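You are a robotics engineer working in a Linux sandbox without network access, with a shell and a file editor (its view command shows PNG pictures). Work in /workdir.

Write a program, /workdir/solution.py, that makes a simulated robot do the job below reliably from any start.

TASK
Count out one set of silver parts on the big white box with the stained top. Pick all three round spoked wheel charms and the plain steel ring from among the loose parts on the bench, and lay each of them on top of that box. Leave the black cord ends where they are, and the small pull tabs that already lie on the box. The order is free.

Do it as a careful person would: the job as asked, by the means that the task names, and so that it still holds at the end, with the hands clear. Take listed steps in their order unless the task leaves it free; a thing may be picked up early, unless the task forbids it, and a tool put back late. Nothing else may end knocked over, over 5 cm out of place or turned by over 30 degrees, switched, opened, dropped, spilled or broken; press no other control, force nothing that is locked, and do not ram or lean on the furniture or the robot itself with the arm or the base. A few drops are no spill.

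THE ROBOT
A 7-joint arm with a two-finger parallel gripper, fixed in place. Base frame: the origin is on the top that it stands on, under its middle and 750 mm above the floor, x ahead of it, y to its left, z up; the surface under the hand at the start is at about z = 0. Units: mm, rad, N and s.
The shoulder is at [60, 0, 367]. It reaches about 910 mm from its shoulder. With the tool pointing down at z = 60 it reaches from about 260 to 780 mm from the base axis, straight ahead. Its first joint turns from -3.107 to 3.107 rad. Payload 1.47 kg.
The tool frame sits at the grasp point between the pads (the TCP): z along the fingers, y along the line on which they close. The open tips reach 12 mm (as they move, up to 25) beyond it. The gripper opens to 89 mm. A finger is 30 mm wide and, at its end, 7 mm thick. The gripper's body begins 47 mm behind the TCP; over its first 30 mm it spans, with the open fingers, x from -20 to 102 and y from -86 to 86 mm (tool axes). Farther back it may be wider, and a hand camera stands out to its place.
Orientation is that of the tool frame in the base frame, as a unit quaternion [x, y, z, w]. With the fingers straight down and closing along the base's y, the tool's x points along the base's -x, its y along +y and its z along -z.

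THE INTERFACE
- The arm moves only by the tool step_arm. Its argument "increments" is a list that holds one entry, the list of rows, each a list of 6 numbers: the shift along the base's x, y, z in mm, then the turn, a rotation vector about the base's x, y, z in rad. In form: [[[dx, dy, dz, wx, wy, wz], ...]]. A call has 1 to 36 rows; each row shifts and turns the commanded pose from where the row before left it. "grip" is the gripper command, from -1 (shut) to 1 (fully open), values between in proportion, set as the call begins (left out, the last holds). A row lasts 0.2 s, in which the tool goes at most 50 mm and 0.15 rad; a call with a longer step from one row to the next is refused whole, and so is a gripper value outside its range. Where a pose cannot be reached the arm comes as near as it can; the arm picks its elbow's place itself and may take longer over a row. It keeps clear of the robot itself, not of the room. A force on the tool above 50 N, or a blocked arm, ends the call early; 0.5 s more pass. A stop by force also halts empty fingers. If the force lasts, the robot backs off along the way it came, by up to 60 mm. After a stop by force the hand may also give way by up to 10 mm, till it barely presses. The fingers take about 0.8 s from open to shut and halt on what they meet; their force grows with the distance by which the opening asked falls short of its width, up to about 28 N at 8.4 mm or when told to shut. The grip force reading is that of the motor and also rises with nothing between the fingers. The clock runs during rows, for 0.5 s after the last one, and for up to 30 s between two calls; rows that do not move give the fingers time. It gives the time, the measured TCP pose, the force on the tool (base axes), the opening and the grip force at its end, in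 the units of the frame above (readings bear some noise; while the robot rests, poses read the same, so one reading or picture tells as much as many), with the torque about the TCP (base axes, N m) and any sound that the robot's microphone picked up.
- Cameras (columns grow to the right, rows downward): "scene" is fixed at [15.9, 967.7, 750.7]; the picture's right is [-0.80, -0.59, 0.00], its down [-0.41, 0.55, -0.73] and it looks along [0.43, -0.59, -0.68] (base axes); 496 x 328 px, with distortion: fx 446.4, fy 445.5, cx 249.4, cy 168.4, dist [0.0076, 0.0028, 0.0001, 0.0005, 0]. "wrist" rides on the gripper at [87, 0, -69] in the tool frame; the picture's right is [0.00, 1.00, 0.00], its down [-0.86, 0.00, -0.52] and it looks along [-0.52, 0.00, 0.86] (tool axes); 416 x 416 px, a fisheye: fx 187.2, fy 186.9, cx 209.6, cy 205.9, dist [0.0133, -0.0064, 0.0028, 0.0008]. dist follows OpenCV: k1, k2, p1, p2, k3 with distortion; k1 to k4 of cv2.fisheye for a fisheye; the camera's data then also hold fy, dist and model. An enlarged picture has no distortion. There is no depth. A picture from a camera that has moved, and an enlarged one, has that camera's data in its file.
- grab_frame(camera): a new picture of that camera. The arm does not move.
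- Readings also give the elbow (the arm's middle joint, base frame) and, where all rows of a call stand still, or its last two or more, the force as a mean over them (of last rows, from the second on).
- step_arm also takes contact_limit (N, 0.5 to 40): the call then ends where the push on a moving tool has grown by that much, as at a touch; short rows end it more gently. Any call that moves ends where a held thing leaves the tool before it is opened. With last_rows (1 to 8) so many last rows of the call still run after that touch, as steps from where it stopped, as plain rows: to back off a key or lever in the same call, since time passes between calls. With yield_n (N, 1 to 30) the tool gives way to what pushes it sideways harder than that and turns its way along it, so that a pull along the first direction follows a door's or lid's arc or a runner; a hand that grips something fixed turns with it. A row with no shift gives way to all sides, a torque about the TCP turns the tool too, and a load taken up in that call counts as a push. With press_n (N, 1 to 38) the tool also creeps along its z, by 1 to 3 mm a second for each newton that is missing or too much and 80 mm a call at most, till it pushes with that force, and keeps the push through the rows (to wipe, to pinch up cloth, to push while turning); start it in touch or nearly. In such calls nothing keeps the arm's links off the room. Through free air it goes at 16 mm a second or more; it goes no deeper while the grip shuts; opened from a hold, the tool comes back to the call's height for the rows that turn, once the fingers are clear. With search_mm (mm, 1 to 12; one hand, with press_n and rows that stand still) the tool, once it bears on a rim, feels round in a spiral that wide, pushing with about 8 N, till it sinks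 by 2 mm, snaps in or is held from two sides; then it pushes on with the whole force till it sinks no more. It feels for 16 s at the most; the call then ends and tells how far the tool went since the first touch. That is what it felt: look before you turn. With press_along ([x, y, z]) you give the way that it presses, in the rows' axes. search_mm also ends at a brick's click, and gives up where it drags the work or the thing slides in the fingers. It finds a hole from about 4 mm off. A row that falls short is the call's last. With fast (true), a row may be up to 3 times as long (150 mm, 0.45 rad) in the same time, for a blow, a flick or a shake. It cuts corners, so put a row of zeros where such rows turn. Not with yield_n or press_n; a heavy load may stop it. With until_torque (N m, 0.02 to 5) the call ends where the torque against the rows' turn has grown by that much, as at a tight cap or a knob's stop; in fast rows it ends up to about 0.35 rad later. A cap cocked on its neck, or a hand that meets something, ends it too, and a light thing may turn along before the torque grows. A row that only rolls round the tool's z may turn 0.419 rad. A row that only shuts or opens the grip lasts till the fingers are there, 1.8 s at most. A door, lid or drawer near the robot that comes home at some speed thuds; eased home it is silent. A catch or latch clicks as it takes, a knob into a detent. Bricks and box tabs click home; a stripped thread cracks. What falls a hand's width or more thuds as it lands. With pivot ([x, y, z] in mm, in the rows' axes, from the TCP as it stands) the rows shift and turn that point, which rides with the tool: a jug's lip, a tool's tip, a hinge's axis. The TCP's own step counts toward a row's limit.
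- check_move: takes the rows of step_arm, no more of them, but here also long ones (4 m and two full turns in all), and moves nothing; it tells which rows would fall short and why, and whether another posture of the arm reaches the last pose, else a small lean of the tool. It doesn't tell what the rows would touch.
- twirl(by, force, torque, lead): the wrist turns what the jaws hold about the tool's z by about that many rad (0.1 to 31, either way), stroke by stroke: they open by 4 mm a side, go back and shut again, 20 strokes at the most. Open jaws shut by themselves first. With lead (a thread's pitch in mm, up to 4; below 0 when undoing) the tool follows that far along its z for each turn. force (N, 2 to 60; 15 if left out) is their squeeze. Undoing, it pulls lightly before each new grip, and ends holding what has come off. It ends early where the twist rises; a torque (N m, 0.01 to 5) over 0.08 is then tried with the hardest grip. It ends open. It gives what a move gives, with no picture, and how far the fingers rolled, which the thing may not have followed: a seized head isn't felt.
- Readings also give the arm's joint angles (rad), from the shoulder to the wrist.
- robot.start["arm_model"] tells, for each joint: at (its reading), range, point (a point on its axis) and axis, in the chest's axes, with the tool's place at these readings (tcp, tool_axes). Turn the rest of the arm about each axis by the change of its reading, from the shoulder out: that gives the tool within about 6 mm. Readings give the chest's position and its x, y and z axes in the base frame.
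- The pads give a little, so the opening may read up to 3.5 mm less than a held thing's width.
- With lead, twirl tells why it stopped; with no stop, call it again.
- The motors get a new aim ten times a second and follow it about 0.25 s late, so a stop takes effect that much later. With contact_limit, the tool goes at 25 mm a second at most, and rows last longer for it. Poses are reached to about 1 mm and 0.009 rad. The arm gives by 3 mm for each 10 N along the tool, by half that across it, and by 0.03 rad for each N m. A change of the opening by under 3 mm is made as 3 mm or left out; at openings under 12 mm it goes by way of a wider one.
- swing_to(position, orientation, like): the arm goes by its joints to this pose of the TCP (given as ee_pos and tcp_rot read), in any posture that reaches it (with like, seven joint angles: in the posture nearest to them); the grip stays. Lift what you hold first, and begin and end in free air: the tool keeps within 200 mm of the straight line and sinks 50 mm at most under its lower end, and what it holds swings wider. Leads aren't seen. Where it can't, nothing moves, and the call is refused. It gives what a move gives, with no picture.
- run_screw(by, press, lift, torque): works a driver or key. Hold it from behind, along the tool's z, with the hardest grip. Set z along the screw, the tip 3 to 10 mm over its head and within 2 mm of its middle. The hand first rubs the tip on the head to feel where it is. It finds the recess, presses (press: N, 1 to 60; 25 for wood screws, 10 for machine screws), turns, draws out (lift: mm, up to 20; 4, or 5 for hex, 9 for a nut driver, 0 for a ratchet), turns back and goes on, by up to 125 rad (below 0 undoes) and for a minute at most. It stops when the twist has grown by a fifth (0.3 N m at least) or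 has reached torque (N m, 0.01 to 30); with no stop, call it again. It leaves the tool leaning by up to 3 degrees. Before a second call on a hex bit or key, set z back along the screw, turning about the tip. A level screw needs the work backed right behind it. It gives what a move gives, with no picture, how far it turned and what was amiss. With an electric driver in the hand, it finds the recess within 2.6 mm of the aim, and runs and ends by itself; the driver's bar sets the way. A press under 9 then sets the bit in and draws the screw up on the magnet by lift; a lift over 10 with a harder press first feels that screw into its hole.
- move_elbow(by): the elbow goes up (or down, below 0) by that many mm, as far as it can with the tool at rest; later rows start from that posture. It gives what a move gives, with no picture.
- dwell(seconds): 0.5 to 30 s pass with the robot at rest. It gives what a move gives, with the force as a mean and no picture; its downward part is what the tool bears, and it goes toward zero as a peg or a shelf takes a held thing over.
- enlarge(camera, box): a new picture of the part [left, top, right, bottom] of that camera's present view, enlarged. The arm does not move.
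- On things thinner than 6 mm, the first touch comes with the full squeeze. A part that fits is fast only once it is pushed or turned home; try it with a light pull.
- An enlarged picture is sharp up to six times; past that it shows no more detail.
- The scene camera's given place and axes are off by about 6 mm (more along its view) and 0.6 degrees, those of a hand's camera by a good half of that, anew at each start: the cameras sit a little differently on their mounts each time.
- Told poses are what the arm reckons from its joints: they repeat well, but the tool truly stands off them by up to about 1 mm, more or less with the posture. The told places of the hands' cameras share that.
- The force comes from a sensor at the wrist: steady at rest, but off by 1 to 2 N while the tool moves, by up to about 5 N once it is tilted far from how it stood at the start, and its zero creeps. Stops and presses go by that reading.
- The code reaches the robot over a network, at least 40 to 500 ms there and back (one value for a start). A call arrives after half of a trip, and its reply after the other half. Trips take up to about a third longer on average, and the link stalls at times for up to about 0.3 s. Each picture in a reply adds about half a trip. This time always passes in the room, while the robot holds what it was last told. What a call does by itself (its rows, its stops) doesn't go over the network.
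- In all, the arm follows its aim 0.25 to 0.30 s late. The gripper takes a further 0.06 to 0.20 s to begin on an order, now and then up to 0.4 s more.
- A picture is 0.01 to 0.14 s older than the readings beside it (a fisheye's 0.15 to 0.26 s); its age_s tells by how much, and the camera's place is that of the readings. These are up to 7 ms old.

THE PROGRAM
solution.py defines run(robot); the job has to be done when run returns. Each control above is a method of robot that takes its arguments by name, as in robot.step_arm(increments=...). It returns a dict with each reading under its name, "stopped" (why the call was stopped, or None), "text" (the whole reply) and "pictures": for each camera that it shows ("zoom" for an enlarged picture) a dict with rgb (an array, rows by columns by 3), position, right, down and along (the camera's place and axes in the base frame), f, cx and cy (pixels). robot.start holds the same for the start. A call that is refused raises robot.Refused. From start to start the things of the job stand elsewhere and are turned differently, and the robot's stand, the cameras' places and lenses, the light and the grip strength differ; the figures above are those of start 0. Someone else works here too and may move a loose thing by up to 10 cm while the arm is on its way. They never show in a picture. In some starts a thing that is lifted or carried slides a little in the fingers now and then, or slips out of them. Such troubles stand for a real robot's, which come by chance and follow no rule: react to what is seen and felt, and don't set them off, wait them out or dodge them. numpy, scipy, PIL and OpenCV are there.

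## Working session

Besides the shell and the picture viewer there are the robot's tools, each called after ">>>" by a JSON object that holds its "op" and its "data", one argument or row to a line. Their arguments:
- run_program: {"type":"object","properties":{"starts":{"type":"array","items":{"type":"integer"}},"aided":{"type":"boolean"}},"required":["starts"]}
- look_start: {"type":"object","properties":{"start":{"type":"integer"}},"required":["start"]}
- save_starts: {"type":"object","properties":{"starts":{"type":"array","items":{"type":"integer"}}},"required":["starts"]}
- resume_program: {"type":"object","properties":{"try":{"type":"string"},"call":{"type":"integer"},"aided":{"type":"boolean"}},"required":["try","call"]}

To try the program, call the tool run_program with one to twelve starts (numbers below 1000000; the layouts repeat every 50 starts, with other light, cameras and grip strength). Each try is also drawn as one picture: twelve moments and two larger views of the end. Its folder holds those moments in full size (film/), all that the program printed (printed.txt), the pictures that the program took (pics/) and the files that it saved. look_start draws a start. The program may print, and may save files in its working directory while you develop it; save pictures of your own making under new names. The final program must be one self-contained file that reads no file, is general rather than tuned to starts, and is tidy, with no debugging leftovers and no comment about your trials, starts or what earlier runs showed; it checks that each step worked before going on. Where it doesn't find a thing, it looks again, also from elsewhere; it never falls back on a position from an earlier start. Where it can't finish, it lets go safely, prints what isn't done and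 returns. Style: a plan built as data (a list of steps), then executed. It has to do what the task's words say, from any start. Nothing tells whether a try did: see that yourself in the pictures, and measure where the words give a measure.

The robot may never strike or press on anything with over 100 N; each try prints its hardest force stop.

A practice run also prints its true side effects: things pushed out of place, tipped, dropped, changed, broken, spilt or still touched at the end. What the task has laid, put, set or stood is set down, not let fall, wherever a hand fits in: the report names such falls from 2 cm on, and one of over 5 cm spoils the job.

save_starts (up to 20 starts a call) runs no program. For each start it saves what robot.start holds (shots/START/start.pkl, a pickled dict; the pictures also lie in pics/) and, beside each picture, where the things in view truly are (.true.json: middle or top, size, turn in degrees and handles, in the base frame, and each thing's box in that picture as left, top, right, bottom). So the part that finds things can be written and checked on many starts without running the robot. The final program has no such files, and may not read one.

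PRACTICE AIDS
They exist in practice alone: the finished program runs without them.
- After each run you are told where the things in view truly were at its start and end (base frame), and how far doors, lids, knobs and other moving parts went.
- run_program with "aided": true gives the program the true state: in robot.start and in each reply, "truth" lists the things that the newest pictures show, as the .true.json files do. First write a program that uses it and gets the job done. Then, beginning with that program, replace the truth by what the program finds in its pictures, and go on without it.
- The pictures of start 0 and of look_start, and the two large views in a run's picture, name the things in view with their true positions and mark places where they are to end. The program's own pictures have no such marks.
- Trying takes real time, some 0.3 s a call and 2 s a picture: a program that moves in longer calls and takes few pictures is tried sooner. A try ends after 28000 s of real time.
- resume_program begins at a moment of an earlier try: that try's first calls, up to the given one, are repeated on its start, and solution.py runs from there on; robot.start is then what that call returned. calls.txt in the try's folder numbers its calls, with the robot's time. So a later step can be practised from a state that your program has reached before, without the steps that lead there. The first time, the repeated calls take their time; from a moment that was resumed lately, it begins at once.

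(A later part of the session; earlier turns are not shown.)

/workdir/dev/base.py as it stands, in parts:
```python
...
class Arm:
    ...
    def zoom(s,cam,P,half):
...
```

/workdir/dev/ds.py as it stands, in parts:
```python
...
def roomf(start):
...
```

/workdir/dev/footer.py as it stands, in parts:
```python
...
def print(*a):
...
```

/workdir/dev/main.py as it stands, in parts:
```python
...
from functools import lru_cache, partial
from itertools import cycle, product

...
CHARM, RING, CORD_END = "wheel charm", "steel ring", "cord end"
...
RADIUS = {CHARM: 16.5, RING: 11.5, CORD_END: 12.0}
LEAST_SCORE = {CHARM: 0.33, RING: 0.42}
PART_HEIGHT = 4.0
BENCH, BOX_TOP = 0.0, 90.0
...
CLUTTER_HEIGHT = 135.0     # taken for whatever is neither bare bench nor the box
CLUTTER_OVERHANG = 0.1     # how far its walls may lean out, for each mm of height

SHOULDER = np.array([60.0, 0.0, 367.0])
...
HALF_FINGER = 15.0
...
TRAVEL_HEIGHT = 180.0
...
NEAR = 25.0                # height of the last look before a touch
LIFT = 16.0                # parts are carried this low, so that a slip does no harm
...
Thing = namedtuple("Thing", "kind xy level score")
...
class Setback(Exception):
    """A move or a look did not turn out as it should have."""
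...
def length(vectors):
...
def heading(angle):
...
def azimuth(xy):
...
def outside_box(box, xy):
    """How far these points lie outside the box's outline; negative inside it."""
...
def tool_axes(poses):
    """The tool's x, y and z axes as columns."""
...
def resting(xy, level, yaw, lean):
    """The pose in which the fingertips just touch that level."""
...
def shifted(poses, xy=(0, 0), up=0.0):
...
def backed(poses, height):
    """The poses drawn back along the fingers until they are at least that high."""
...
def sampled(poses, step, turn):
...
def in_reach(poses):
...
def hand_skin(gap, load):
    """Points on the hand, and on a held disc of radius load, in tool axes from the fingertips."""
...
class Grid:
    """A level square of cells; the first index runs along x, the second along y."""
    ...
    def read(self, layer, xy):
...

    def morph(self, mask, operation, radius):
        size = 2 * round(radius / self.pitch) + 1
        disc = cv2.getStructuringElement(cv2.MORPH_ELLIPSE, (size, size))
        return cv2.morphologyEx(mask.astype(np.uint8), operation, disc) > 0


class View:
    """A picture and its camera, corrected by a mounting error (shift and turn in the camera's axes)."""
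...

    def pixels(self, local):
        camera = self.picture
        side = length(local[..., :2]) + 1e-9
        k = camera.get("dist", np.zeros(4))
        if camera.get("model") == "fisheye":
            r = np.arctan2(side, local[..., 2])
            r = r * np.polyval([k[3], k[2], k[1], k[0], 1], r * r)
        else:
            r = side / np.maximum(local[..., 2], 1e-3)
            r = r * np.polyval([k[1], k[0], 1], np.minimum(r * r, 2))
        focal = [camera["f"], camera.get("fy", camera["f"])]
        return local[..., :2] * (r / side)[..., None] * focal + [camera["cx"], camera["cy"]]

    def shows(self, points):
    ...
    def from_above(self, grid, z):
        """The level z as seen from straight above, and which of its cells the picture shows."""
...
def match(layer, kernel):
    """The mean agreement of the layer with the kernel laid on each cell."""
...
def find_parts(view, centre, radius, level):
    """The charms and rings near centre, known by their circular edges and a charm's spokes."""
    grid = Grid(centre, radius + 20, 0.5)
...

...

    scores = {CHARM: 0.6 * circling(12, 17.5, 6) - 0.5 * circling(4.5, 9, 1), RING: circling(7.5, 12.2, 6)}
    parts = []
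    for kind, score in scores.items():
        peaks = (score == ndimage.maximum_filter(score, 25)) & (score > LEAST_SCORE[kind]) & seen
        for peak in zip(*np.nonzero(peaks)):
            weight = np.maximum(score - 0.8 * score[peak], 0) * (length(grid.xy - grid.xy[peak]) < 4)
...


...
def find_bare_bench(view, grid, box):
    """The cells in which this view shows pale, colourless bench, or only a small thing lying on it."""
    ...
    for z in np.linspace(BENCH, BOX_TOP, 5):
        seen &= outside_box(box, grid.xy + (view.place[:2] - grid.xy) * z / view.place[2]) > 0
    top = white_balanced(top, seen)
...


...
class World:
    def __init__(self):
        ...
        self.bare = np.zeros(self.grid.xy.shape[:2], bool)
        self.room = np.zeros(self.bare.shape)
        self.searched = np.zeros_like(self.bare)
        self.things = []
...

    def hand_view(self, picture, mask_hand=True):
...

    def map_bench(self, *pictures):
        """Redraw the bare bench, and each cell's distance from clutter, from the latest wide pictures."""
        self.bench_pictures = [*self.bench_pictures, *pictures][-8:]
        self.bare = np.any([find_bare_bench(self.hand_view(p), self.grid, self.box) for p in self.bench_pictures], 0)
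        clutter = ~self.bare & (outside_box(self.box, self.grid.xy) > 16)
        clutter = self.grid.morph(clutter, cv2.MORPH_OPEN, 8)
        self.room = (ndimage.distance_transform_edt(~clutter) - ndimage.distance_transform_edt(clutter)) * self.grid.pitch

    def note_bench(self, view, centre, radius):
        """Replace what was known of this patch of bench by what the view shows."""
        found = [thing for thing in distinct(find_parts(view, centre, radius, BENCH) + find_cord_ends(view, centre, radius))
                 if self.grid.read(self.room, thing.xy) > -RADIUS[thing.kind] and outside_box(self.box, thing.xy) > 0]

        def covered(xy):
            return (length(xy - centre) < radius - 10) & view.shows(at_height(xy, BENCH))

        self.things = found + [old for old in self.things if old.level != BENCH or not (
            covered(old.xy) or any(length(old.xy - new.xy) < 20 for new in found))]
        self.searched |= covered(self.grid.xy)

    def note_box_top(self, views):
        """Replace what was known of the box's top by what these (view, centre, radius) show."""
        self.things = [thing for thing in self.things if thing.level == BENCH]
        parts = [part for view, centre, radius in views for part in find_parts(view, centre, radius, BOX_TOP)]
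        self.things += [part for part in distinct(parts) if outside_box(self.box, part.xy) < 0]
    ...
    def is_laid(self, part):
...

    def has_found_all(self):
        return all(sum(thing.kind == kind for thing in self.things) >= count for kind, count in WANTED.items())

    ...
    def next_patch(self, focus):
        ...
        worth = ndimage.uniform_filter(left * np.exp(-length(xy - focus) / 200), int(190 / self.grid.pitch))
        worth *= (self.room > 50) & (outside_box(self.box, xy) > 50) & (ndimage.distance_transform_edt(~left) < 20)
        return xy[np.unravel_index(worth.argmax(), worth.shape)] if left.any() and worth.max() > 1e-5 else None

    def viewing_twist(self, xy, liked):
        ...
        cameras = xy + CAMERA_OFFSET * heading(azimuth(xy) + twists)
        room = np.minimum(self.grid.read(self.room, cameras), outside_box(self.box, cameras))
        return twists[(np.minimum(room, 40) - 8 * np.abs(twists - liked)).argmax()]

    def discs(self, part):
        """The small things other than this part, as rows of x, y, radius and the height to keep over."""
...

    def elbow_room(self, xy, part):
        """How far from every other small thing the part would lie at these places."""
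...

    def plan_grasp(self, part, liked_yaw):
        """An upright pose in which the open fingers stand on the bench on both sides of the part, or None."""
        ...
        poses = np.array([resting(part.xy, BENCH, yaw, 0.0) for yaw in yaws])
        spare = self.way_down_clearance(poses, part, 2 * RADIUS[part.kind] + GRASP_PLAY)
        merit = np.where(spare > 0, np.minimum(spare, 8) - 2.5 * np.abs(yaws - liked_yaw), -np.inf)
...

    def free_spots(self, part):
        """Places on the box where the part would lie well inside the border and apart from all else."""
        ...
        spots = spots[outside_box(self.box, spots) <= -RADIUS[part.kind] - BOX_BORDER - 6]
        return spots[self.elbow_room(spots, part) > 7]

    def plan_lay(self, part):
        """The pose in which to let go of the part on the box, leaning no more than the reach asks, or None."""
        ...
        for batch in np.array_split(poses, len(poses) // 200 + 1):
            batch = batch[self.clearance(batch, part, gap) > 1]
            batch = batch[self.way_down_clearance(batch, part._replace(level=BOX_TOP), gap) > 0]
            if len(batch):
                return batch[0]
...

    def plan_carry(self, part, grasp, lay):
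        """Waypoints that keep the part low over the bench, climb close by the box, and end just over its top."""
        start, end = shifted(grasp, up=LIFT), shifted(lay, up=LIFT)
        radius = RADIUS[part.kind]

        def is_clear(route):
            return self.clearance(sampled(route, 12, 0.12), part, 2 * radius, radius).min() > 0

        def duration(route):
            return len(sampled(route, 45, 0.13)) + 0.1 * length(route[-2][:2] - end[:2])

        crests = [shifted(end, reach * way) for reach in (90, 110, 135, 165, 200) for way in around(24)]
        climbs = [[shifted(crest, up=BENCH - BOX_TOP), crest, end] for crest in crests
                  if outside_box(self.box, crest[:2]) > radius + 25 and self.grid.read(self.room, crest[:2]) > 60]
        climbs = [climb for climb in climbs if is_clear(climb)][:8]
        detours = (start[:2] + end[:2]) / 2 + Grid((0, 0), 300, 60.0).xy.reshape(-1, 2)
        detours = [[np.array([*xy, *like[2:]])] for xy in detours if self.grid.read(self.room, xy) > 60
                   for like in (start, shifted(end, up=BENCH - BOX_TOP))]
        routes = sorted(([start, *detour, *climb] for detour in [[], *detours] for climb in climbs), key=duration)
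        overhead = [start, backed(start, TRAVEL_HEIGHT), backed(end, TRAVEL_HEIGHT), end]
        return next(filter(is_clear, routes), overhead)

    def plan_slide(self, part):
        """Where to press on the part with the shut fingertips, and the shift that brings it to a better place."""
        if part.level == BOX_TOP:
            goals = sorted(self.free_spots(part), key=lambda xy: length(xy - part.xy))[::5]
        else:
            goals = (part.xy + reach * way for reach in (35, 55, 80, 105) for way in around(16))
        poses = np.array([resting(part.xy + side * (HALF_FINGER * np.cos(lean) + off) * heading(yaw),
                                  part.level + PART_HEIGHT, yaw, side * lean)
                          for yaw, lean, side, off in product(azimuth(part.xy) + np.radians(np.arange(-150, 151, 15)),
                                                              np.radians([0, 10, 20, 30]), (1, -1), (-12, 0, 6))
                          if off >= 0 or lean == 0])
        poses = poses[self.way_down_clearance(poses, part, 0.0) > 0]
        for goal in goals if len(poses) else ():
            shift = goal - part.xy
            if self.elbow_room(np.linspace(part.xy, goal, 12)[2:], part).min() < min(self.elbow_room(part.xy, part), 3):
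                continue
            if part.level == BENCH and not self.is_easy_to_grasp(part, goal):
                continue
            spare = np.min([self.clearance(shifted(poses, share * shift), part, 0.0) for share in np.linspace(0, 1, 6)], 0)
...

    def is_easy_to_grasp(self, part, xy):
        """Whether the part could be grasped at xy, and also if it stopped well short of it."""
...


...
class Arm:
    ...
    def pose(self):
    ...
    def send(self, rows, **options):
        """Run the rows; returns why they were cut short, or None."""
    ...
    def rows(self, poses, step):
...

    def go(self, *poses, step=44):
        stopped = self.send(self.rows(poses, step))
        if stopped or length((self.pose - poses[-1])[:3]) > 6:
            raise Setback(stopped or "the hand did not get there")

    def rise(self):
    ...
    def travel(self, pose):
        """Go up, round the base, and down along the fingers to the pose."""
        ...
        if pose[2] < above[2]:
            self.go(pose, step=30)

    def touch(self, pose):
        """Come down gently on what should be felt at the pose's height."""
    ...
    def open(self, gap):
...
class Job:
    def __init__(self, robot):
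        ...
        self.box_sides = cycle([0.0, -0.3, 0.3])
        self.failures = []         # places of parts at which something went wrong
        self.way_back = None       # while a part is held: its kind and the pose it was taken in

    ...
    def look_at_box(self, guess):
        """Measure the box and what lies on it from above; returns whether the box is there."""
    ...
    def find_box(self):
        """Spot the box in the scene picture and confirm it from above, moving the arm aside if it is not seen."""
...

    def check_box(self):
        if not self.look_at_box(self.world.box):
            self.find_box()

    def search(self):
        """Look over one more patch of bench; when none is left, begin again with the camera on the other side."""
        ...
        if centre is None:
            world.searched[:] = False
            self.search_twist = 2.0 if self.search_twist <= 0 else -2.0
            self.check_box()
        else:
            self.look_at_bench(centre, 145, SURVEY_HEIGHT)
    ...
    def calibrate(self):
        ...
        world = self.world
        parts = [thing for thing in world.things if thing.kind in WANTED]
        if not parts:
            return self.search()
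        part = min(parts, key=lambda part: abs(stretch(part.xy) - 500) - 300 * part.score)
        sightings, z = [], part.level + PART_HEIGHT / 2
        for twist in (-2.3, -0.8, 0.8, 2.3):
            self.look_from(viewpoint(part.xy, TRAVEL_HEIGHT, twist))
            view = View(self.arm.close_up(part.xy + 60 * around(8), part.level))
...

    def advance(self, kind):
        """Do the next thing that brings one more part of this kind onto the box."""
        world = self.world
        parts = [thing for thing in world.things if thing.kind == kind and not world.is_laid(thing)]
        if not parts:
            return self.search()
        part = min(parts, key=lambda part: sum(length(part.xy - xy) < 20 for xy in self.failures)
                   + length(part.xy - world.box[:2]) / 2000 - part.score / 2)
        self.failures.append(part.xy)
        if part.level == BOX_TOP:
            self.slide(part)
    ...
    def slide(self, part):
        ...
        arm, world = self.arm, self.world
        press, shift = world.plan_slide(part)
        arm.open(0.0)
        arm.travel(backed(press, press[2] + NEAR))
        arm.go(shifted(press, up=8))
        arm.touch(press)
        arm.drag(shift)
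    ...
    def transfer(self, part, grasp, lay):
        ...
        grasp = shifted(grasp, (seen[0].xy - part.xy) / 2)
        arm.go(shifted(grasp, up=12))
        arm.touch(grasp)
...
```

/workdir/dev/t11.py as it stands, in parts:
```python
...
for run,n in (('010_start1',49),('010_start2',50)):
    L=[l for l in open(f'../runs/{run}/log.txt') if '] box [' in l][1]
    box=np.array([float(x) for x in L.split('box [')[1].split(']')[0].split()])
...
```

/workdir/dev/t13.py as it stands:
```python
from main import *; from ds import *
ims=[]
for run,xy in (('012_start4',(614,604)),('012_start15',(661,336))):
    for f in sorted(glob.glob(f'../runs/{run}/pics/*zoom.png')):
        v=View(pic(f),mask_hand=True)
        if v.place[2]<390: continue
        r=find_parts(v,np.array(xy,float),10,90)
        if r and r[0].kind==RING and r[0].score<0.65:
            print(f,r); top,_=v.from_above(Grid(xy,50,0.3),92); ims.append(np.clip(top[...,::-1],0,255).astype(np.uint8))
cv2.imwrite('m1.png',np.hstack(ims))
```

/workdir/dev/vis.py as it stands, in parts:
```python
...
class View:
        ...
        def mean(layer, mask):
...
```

View /workdir/dev/m1.png

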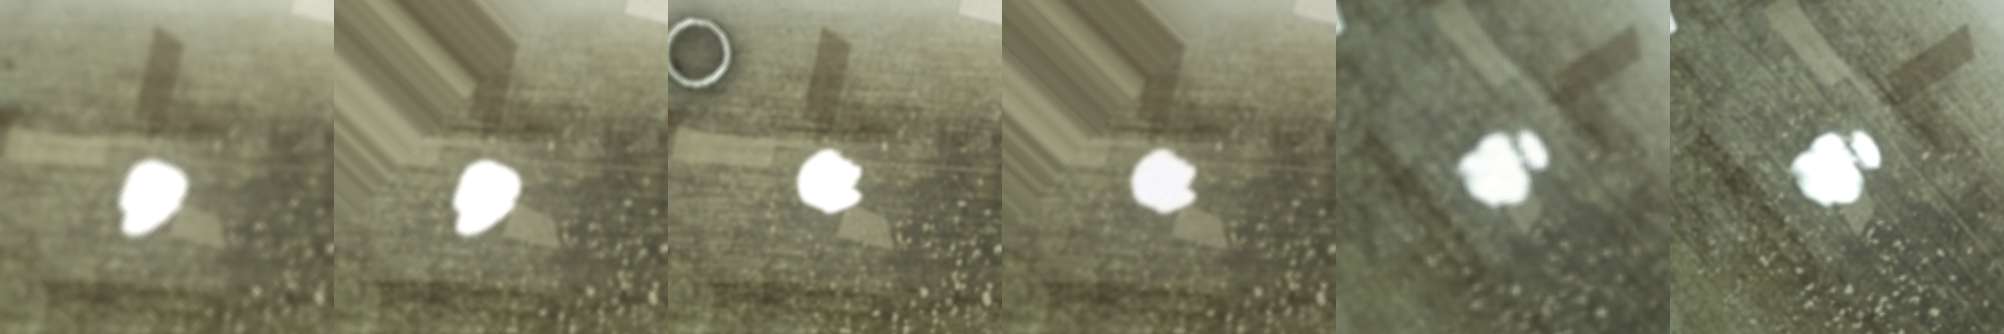

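>>> {"op": "resume_program", "data": {
  "try": "012_start4",
  "call": 123,
  "aided": true
}}

```text
start 4: the program ran to its end; ended at 242 s after 2 calls; force stops 0; side effects: parts carton is still touched; wheel charm was dropped, not set down; wheel charm was let fall 9 cm into its place; picture: runs/013_start4/film.png
truly, at the start (base frame, mm): wheel charm middle [447.0, 404.0, 2.0], turned -164.0 degrees; white counting box top top [671.0, 651.0, 90.0], turned -93.0 degrees; wheel charm middle [346.0, 455.0, 2.0], turned 33.0 degrees; wheel charm middle [421.0, 269.0, 2.0], turned -126.0 degrees; steel ring middle [332.0, 357.0, 2.0], turned 35.0 degrees; cord end middle [380.0, 530.0, 5.0], turned -90.0 degrees
truly, at the end (base frame, mm): wheel charm middle [447.0, 404.0, 2.0], turned -164.0 degrees; white counting box top top [671.0, 651.0, 90.0], turned -93.0 degrees; wheel charm middle [432.0, 590.0, 2.0], turned 14.0 degrees; wheel charm middle [421.0, 269.0, 2.0], turned -126.0 degrees; steel ring middle [576.0, 562.0, 92.0], turned -54.0 degrees; zip pull tab middle [556.0, 382.0, 11.0], turned -162.0 degrees; zip pull tab middle [574.0, 365.0, 16.0], turned -25.0 degrees; long zip puller middle [560.0, 341.0, 17.0], turned 2.0 degrees; teardrop zip puller middle [581.0, 374.0, 14.0], turned -148.0 degrees; cord end middle [380.0, 530.0, 5.0], turned -90.0 degrees; zip pull tab middle [593.0, 331.0, 17.0], turned 10.0 degrees; long zip puller middle [608.0, 363.0, 14.0], turned -62.0 degrees; long zip puller middle [604.0, 348.0, 18.0], turned 25.0 degrees; teardrop zip puller middle [611.0, 314.0, 12.0], turned 80.0 degrees; zip pull tab middle [628.0, 334.0, 15.0], turned -33.0 degrees; zip pull tab middle [585.0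, 266.0, 14.0], turned 9.0 degrees
clock: 240.1
ee_pos: [447.4, 404.7, 49.0]
tcp_rot: [0.115, 0.993, 0.0, -0.002]
force: [0.0, -0.2, -0.2]
mean force: [-0.16, -0.24, -0.19]
torque: [0.04, 0.0, 0.0]
finger_gap: 47.2
gripper_force: 0.0
joint angles: [0.808, 0.749, -0.002, 1.838, 0.007, 0.557, -2.11]
elbow: [224.0, 172.0, 546.0]
chest position: [0.1, -0.0, 366.9]
chest axes: [[1.0, 0.0, 0.0], [0.0, 1.0, 0.0], [0.0, 0.0, 1.0]]
every row is in reach
clock: 241.7
ee_pos: [449.3, 406.8, 42.2]
tcp_rot: [0.118, 0.993, 0.007, 0.009]
force: [-1.9, -3.6, 10.4]
torque: [0.26, -0.7, -0.16]
finger_gap: 47.2
gripper_force: 0.1
joint angles: [0.815, 0.764, -0.007, 1.841, 0.0, 0.517, -2.094]
elbow: [225.1, 175.0, 542.0]
joints allow a turn about the tool's z of: [5.76, -1.571]
chest position: [-0.0, -0.1, 366.9]
chest axes: [[1.0, 0.0, 0.0002], [0.0, 1.0, 0.0001], [-0.0002, -0.0001, 1.0]]
```

```bash
cd /workdir/dev; cat > t14.py <<'E'
from main import *; from ds import *
run='../runs/012_start4'
me=np.array([float(x) for x in re.findall(r'-?\d+\.\d*',[l for l in open(run+'/log.txt') if 'mount' in l][0].split('mount')[1])[:6]]); me[3:]=np.radians(me[3:])
box=np.array([671,651,np.radians(-93)])
fs=sorted(glob.glob(run+'/pics/*wrist.png')); G=Grid((520,370),160,0.8); W=World()
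views=[View(pic(f),me,True) for f in fs]; print([tuple(v.place.round().astype(int).tolist()) for v in views])
ims=[]
bare=[find_bare_bench(v,W.grid,box).astype(float) for v in views]
for z in (0,60,110,125):
    m=np.max([W.grid.read(b,v.place[:2]+(G.xy-v.place[:2])*v.place[2]/(v.place[2]-z)) for b,v in zip(bare,views)],0)>0.5
    print(z,[int(G.xy[np.argmin(m[:,int((y-210)/.8)]),0,0]) for y in range(250,500,25)])
zs=[View(pic(f),me) for f in sorted(glob.glob(run+'/pics/*zoom.png'))]
zs=[v for v in zs if v.shows(np.array([505,400,120.]))]; print([tuple(v.place.round().astype(int).tolist()) for v in zs])
for v in (zs+views)[:0]+sorted(views+zs,key=lambda v:-v.place[0]+abs(v.place[1]-400))[:3]+[views[3]]:
    top,seen=v.from_above(G,122); im=np.clip((top[...,::-1]/255)**.7*255,0,255).astype(np.uint8).copy()
    for x in (500,527): cv2.line(im,(0,int((x-360)/.8)),(400,int((x-360)/.8)),(0,255,0))
    cv2.putText(im,str(v.place.round()),(5,15),0,.5,(0,0,255)); ims.append(im)
cv2.imwrite('m1.png',np.hstack(ims))
E
python3 t14.py
```

```text
[(42, 398, 399), (240, 733, 355), (472, 649, 353), (496, 513, 354), (252, 507, 353), (467, 321, 354), (384, 431, 275), (463, 552, 354), (456, 495, 274), (388, 532, 274), (476, 488, 274), (467, 345, 275), (481, 646, 354), (473, 666, 275), (469, 654, 354), (464, 482, 353), (475, 487, 274)]
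0 [530, 538, 530, 526, 520, 534, 534, 534, 530, 534]
60 [520, 516, 516, 513, 508, 507, 512, 523, 523, 527]
110 [512, 507, 504, 502, 500, 497, 498, 504, 512, 518]
125 [513, 504, 503, 500, 496, 495, 497, 502, 508, 516]
[(496, 513, 354), (476, 488, 274), (464, 482, 353), (475, 487, 274)]
```

View /workdir/dev/m1.png

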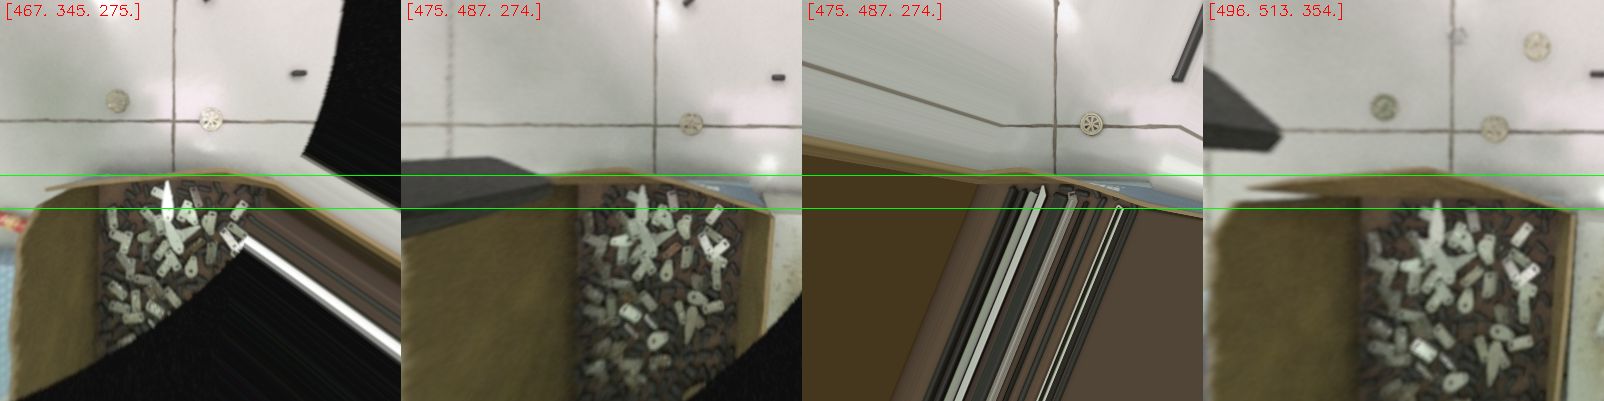

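```bash
cd /workdir/dev; python3 - <<'E'
s=open('main.py').read()
def rep(a,b):
    global s
    assert s.count(a)>=1,a
    s=s.replace(a,b)
def between(a,b,new):
    global s
    i=s.index(a); j=s.index(b,i); s=s[:i]+new+s[j:]
rep('''CLUTTER_OVERHANG = 0.1     # how far its walls may lean out, for each mm of height
''','''CLUTTER_OVERHANG = 0.35    # how far its walls may lean out unseen, for each mm of height
LAYER_STEP = 55.0          # the clutter is mapped at the bench and at two heights this far apart
''')
rep('''    parts = []
    for kind, score in scores.items():
        peaks = (score == ndimage.maximum_filter(score, 25)) & (score > LEAST_SCORE[kind]) & seen
''','''    shade = np.log(top.mean(-1))
    glare = match(shade, distance < 5) - match(shade, (distance > 14) & (distance < 17)) > 0.12
    allowed = {CHARM: seen, RING: seen & ~glare}
    parts = []
    for kind, score in scores.items():
        peaks = (score == ndimage.maximum_filter(score, 25)) & (score > LEAST_SCORE[kind]) & allowed[kind]
''')
rep('''    def morph(self, mask''','''    def distance(self, mask):
        """Each cell's distance from the mask; negative inside it."""
        return (ndimage.distance_transform_edt(~mask) - ndimage.distance_transform_edt(mask)) * self.pitch

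    def morph(self, mask''')
rep('''    def pixels(self, local):
''','''    def moved_along_rays(self, xy, z, new_z):
        return self.place[:2] + (xy - self.place[:2]) * (self.place[2] - new_z) / (self.place[2] - z)

    def pixels(self, local):
''')
rep("outside_box(box, grid.xy + (view.place[:2] - grid.xy) * z / view.place[2]) > 0","outside_box(box, view.moved_along_rays(grid.xy, BENCH, z)) > 0")
rep('''        self.room = np.zeros(self.bare.shape)
''','''        self.layers = np.zeros(self.bare.shape + (3,))
        self.margin = 6.0
''')
between('''    def map_bench(''','''    def note_bench(''','''    def map_bench(self, *pictures):
        """Redraw the bare bench and the clutter from the latest wide pictures; what a camera saw through is free."""
        grid = self.grid
        self.bench_pictures = [*self.bench_pictures, *pictures][-10:]
        views = [self.hand_view(picture) for picture in self.bench_pictures]
        masks = [find_bare_bench(view, grid, self.box) for view in views]
        self.bare = np.any(masks, 0)
        from_box = outside_box(self.box, grid.xy)
        layers = [grid.distance(grid.morph(~self.bare & (from_box > 16), cv2.MORPH_OPEN, 8))]
        for z in (LAYER_STEP, 2 * LAYER_STEP):
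            clutter = (layers[0] < CLUTTER_OVERHANG * z) & (from_box > 3)
            doubtful = clutter & (layers[0] > 0)
            clutter[doubtful] = ~np.any([grid.read(mask * 1.0, view.moved_along_rays(grid.xy[doubtful], z, BENCH)) > 0.7
                                         for view, mask in zip(views, masks)], 0)
            layers.append(grid.distance(clutter))
        self.layers = np.dstack(layers)

    def room(self, xy, z=CLUTTER_HEIGHT):
        """The level distance from the clutter at that height."""
        cells = np.moveaxis((xy - self.grid.corner) / self.grid.pitch, -1, 0)
        at = np.reshape(np.broadcast_arrays(*cells, z / LAYER_STEP), (3, -1))
        return ndimage.map_coordinates(self.layers, at, order=1, mode="nearest").reshape(cells.shape[1:])

''')
rep('''if self.grid.read(self.room, thing.xy) > -RADIUS[thing.kind] and outside_box''','''if self.room(thing.xy, BENCH) > 0 and outside_box''')
rep("worth *= (self.room > 50) & (outside_box(self.box, xy) > 50)","worth *= (self.room(xy) > 30) & (outside_box(self.box, xy) > 50)")
rep("room = np.minimum(self.grid.read(self.room, cameras), outside_box(self.box, cameras))","room = np.minimum(self.room(cameras), outside_box(self.box, cameras))")
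between('''    def discs(self''','''    def plan_grasp(''','''    def from_others(self, xy, level, part):
        """How far these points are from all small things on that level but the part."""
        discs = [(*thing.xy, RADIUS[thing.kind]) for thing in self.things if thing.level == level and thing is not part]
        discs = np.array(discs + [(*tab, 2) for tab in self.tabs[::3] if level == BOX_TOP]).reshape(-1, 3)
        return (length(xy[..., None, :] - discs[:, :2]) - discs[:, 2]).min(-1, initial=999)

    def clearance(self, poses, part, gap, load=0.0):
        """The room to spare around the hand in each pose; negative where it is too near something or out of reach."""
        skin = hand_skin(gap, load)
        points = poses[..., None, :3] + skin @ np.swapaxes(tool_axes(poses), -1, -2)
        xy, z = points[..., :2], points[..., 2]
        lowest = z + 1 - np.minimum(-0.3 * skin[:, 2], self.margin)  # only the fingertips may touch down
        spare = np.maximum(self.room(xy, z), z - CLUTTER_HEIGHT)
        spare = np.where(lowest < BOX_TOP, np.minimum(spare, outside_box(self.box, xy)), spare) - self.margin
        for level, height in ((BENCH, LIFT + PART_HEIGHT), (BOX_TOP, PART_HEIGHT + 2)):
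            low = (z > level - 2) & (z < level + height)
            spare[low] = np.minimum(spare[low], self.from_others(xy[low], level, part) - 2)
        return np.where(in_reach(poses) & (lowest.min(-1) > BENCH), spare.min(-1), -99)

    def way_down_clearance(self, poses, level, part, gap):
        """The least clearance on the way down along the fingers to each pose."""
        spare = np.full(len(poses), np.inf)
        for height in (0, 15, 35, 60, 90, 120):
            clear = spare > 0
            stage = backed(poses[clear], min(level + height, TRAVEL_HEIGHT))
            spare[clear] = np.minimum(spare[clear], self.clearance(stage, part, gap))
        return spare

''')
rep("self.way_down_clearance(poses, part, 2 * RADIUS","self.way_down_clearance(poses, BENCH, part, 2 * RADIUS")
rep("return spots[self.elbow_room(spots, part) > 7]","return spots[self.from_others(spots, BOX_TOP, part) > RADIUS[part.kind] + 7]")
rep('''            batch = batch[self.clearance(batch, part, gap) > 1]
            batch = batch[self.way_down_clearance(batch, part._replace(level=BOX_TOP), gap) > 0]
''','''            batch = batch[self.way_down_clearance(batch, BOX_TOP, part, gap) > 1]
''')
between('''    def plan_carry(''','''    def is_easy_to_grasp(''','''    def plan_carry(self, part, grasp, lay):
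        """Waypoints that keep the part low over the bench, climb close by the box, and end just over its top."""
        start, end = shifted(grasp, up=LIFT), shifted(lay, up=LIFT)
        radius = RADIUS[part.kind]

        def is_clear(route):
            return self.clearance(sampled(route, 12, 0.12), part, 2 * radius, radius).min() > 0

        def risk(climb):
            """Grows with the way spent high over the bench, and with the clutter that a fallen part could roll to."""
            line = np.linspace(climb[1][:2], end[:2], 30)
            high_way = (outside_box(self.box, line) > 0).mean() * length(line[-1] - line[0])
            return 0.06 * high_way + 0.08 * max(160 - self.room(line[0]), 0) + 5 * (climb[1][4] - end[4])

        crests = [shifted(resting(end[:2] + reach * way, BOX_TOP, end[3], lean), up=LIFT) for reach in range(90, 211, 20)
                  for way in around(30) for lean in np.linspace(end[4], max(end[4], 0.5), 3)]
        climbs = sorted(([shifted(crest, up=BENCH - BOX_TOP), crest, end] for crest in crests
                         if outside_box(self.box, crest[:2]) > radius + 25 and self.room(crest[:2]) > 40), key=risk)
        climbs = list(islice(filter(is_clear, climbs), 5))
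        places = (start[:2] + end[:2]) / 2 + Grid((0, 0), 300, 50.0).xy.reshape(-1, 2)
        detours = [[np.array([*xy, *start[2:]])] for xy in places[self.room(places) > 40]]
        routes = sorted(([start, *detour, *climb] for detour in [[], *detours] for climb in climbs),
                        key=lambda route: len(sampled(route, 44, 0.13)))
        overhead = [start, backed(start, TRAVEL_HEIGHT), backed(end, TRAVEL_HEIGHT), end]
        return next(filter(is_clear, routes), overhead)

    def pressing_poses(self, part):
        """Poses in which the end of the shut fingers bears on the part, and how awkward each is."""
        radius, poses, awkward = RADIUS[part.kind], [], []
        for lean, inset in product(np.radians([0, 5, 10, 15, 20, 25, 30]), range(-6, 37, 6)):
            sunk = max(inset - radius + 2, 0) * np.tan(lean)  # inset: from the fingers' low corner to the part's middle
            if sunk < 2.2 and inset < 2 * HALF_FINGER + radius - 8:
                for yaw, side in product(azimuth(part.xy) + np.radians(np.arange(-156, 157, 12)), (1, -1)):
                    xy = part.xy + side * (HALF_FINGER * np.cos(lean) - inset) * heading(yaw)
                    poses.append(resting(xy, part.level + PART_HEIGHT - sunk, yaw, side * lean))
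                    awkward.append(10 * lean + 0.3 * abs(inset - (0 if lean else HALF_FINGER)))
        return np.array(poses), np.array(awkward)

    def plan_slide(self, part):
        """Where to press on the part with the shut fingers and the shift that brings it to a better place, or None."""
        if part.level == BOX_TOP:
            goals = sorted(self.free_spots(part), key=lambda xy: length(xy - part.xy))[:200:5]
        else:
            goals = (part.xy + reach * way for reach in (35, 55, 80, 110, 140) for way in around(16))
            goals = filter(partial(self.is_easy_to_grasp, part), goals)
        poses, awkward = self.pressing_poses(part)
        at_start = self.way_down_clearance(poses, part.level, part, 0.0)
        poses, awkward, at_start = poses[at_start > 0], awkward[at_start > 0], at_start[at_start > 0]
        for goal in goals if len(poses) else ():
            track = np.linspace(part.xy, goal, 12)
            room = np.minimum(self.from_others(track, part.level, part), np.abs(outside_box(self.box, track)))
            if room[2:].min() < min(room[0], RADIUS[part.kind] + 3):
                continue
            spare = np.min([at_start, self.way_down_clearance(shifted(poses, goal - part.xy), part.level, part, 0.0),
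                            *(self.clearance(shifted(poses, xy - part.xy), part, 0.0) for xy in track[1:-1:2])], 0)
            if spare.max() > 0:
                return poses[np.where(spare > 0, np.minimum(spare, 10) - awkward, -np.inf).argmax()], goal - part.xy
        return None

''')
rep("from itertools import cycle, product","from itertools import cycle, islice, product")
rep('''    def go(self, *poses, step=44):
        stopped = self.send(self.rows(poses, step))
        if stopped or length((self.pose - poses[-1])[:3]) > 6:
            raise Setback(stopped or "the hand did not get there")
''','''    def go(self, *poses, step=44, **options):
        stopped = self.send(self.rows(poses, step), **options)
        if stopped or length((self.pose - poses[-1])[:3]) > 6:
            raise Setback(stopped or "the hand did not get there")

    def creep(self, pose):
        """Go slowly, and stop at any touch."""
        self.go(pose, step=5, contact_limit=4)
''')
rep('''            self.go(pose, step=30)
''','''            self.creep(pose)
''')
rep('''        arm.go(shifted(press, up=8))
''','''        arm.creep(backed(press, press[2] + 6))
''')
rep('''        arm.travel(backed(press, press[2] + NEAR))
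        arm.creep(backed(press, press[2] + 6))
''','''        arm.travel(backed(press, press[2] + 7))
''')
rep("arm.go(shifted(grasp, up=12))","arm.creep(shifted(grasp, up=12))")
rep('''        press, shift = world.plan_slide(part)
''','''        plan = world.plan_slide(part)
        if plan is None:
            raise Setback(f"the hand cannot get at a {part.kind}")
        press, shift = plan
''')
rep('''    def check_box(self):
        if not self.look_at_box(self.world.box):
            self.find_box()
''','''    def check_box(self, added=0):
        """See the box afresh, and from other sides too if fewer parts show on it than should."""
        expected = self.world.count_on_box() + added
        for _ in range(3):
            if not self.look_at_box(self.world.box):
                self.find_box()
            if self.world.count_on_box() >= expected:
                break
''')
rep('''    def has_found_all(self):''','''    def count_on_box(self):
        return sum(thing.level == BOX_TOP for thing in self.things)

    def has_found_all(self):''')
rep('''        world.searched[:] = False
        self.check_box()

    def set_down''','''        world.searched[:] = False
        self.check_box(added=1)

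    def set_down''')
rep('''        parts = [thing for thing in world.things if thing.kind == kind and not world.is_laid(thing)]
        if not parts:
            return self.search()
        part = min(parts, key=lambda part: sum(length(part.xy - xy) < 20 for xy in self.failures)
                   + length(part.xy - world.box[:2]) / 2000 - part.score / 2)
        self.failures.append(part.xy)
''','''        parts = [thing for thing in world.things
                 if thing.kind == kind and not world.is_laid(thing) and self.tries_at(thing) < 5]
        if not parts:
            return self.search()
        part = min(parts, key=lambda part: self.tries_at(part) + length(part.xy - world.box[:2]) / 2000 - part.score / 2)
        self.tried.append(part.xy)
''')
rep('''    def advance(self, kind):''','''    def tries_at(self, part):
        return sum(length(part.xy - xy) < 10 for xy in self.tried)

    def advance(self, kind):''')
rep("self.failures = []         # places of parts at which something went wrong","self.tried = []            # places at which the hand has gone for a part")
open('main.py','w').write(s)
E
cat > t15.py <<'E'
from main import *; from ds import *
import time
np.set_printoptions(precision=2,suppress=True,linewidth=150)
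def world(run,n=8):
    log=open(run+'/log.txt').readlines()
    me=np.array([float(x) for x in re.findall(r'-?\d+\.\d*',[l for l in log if 'mount' in l][0].split('mount')[1])[:6]]); me[3:]=np.radians(me[3:])
    W=World(); W.mount_error=me; W.box=np.array([float(x) for x in [l for l in log if '] box [' in l][1].split('box [')[1].split(']')[0].split()])
    t0=time.time(); W.map_bench(*[pic(f) for f in sorted(glob.glob(run+'/pics/*wrist.png'))[:n]]); print('map',time.time()-t0)
    return W
if __name__=='__main__':
  for run,s in (('../runs/012_start4',4),('../runs/012_start8',8)):
    W=world(run,10); room=roomf(s)
    base=[Thing(CORD_END,room(*p)[:2],BENCH,1) for p in ((270,400),(380,530))]
    print('rim',[round(float(W.room(room(450,y)[:2]))) for y in range(250,500,25)])
    for kind,p in ((RING,(535,568)),(CHARM,(530,620)),(RING,(538,660)),(CHARM,(527,525)),(CHARM,(447,404)),(CHARM,(480,390)),(CHARM,(495,390)),(CHARM,(505,470)),(RING,(490,280)),(RING,(505,480)),(CHARM,(480,740)),(CHARM,(300,750))):
        part=Thing(kind,room(*p)[:2],BENCH,1); W.things=base+[part]; t0=time.time()
        lay=W.plan_lay(part); g=W.plan_grasp(part,lay[3])
        if g is None:
            r=W.plan_slide(part); print(kind,p,'slide',None if r is None else (r[0][:3]-[*part.xy,0],np.degrees(r[0][3:]),r[1]),round(time.time()-t0,1))
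        else:
            r=W.plan_carry(part,g,lay); print(kind,p,'route',[tuple(np.round([*q[:3],np.degrees(q[4])]).astype(int).tolist()) for q in r],len(sampled(r,44,.13)),round(time.time()-t0,1))
    for p in ((320,540),(400,280)):
        part=Thing(CHARM,room(*p)[:2],BENCH,1); W.things=base+[part]; t0=time.time()
        lay=W.plan_lay(part); g=W.plan_grasp(part,lay[3]); r=W.plan_carry(part,g,lay); print(p,'route',[tuple(np.round([*q[:3],np.degrees(q[4])]).astype(int).tolist()) for q in r],len(sampled(r,44,.13)),round(time.time()-t0,1))
    for p in ((560,570),(558,640),(600,520)):
        part=Thing(CHARM,room(*p)[:2],BOX_TOP,1); W.things=base+[part]; t0=time.time()
        r=W.plan_slide(part); print('box',p,'slide',None if r is None else (r[0][:3]-[*part.xy,0],np.degrees(r[0][3:]),r[1]),round(time.time()-t0,1))
E
python3 t15.py; python3 t13.py 2>&1 | tail -3
```

```text
map 2.637223720550537
rim [59, 58, 54, 50, 50, 47, 47, 52, 60, 66]
steel ring (535, 568) slide None 1.0
wheel charm (530, 620) slide (array([-4.99, -0.42,  9.48]), array([ 4.84, 30.  ]), array([-129.34,  -53.58])) 1.2
steel ring (538, 660) slide None 0.9
wheel charm (527, 525) slide None 0.9
wheel charm (447, 404) slide (array([13.69, -3.35,  9.13]), array([166.23, -20.  ]), array([-24.75,  24.75])) 1.0
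wheel charm (480, 390) slide (array([ 0.99, -0.09, 11.5 ]), array([174.88, -30.  ]), array([-77.78,  77.78])) 1.0
wheel charm (495, 390) slide (array([-4.98,  0.53,  9.48]), array([173.88, -30.  ]), array([-98.99,  98.99])) 1.1
wheel charm (505, 470) slide (array([-5.01,  0.13,  9.48]), array([178.57, -30.  ]), array([-110.,    0.])) 1.0
steel ring (490, 280) slide (array([ 0.98,  0.16, 10.06]), array([189.07, -30.  ]), array([-101.63,   42.1 ])) 1.0
steel ring (505, 480) slide (array([ 0.99, -0.01, 10.06]), array([179.17, -30.  ]), array([-77.78,  77.78])) 1.0
wheel charm (480, 740) slide None 0.8
wheel charm (300, 750) slide (array([-1.48, 13.51, 10.34]), array([-83.74, -25.  ]), array([ -53.58, -129.34])) 1.1
(320, 540) route [(320, 540, 16, 0), (464, 634, 20, 15), (464, 634, 110, 15), (583, 582, 110, 15)] 11 0.7
(400, 280) route [(400, 280, 16, 0), (478, 658, 22, 22), (478, 658, 112, 22), (583, 582, 110, 15)] 16 0.7
box (560, 570) slide (array([ 4.18, 13.46, 99.13]), array([72.74, 20.  ]), array([21.92, -3.36])) 0.2
box (558, 640) slide (array([  7.98,  10.25, 101.5 ]), array([52.11, 30.  ]), array([28.17, -3.49])) 0.2
box (600, 520) slide None 0.2
map 1.9932560920715332
rim [53, 49, 52, 53, 50, 49, 50, 49, 52, 56]
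steel ring (535, 568) slide None 0.9
wheel charm (530, 620) slide (array([-14.54,  15.23,   3.43]), array([133.66,  -5.  ]), array([-21.05,  50.81])) 0.9
steel ring (538, 660) slide None 0.9
wheel charm (527, 525) slide None 0.9
wheel charm (447, 404) slide (array([10.87, -8.97,  9.13]), array([140.46, -20.  ]), array([ 0., 35.])) 1.2
wheel charm (480, 390) slide (array([-2.82,  4.14,  9.48]), array([124.23, -30.  ]), array([-42.1 , 101.63])) 1.1
wheel charm (495, 390) slide (array([-3.5 ,  3.58,  9.48]), array([134.33, -30.  ]), array([-53.58, 129.34])) 1.1
wheel charm (505, 470) slide None 0.9
steel ring (490, 280) slide (array([ 0.68, -0.72, 10.06]), array([133.02, -30.  ]), array([-42.1 , 101.63])) 1.1
steel ring (505, 480) slide None 0.9
wheel charm (480, 740) slide None 1.2
wheel charm (300, 750) slide None 1.1
(320, 540) route [(396, 510, 16, 0), (570, 495, 16, 0), (570, 495, 106, 0), (587, 326, 106, 0)] 12 0.9
(400, 280) route [(269, 269, 16, 0), (535, 488, 16, 0), (535, 488, 106, 0), (587, 326, 106, 0)] 16 0.8
box (560, 570) slide (array([ 7.83, 12.73, 95.31]), array([-121.58,   -5.  ]), array([ 18.85, -18.2 ])) 1.7
box (558, 640) slide (array([ 7.56, 12.89, 95.31]), array([-120.38,   -5.  ]), array([ 22.92, -22.43])) 1.5
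box (600, 520) slide (array([11.14,  9.95, 95.31]), array([41.77,  5.  ]), array([17.29, 17.59])) 0.2
    return _nx.concatenate(arrs, 1, dtype=dtype, casting=casting)
           ~~~~~~~~~~~~~~~^^^^^^^^^^^^^^^^^^^^^^^^^^^^^^^^^^^^^^^
ValueError: need at least one array to concatenate
```

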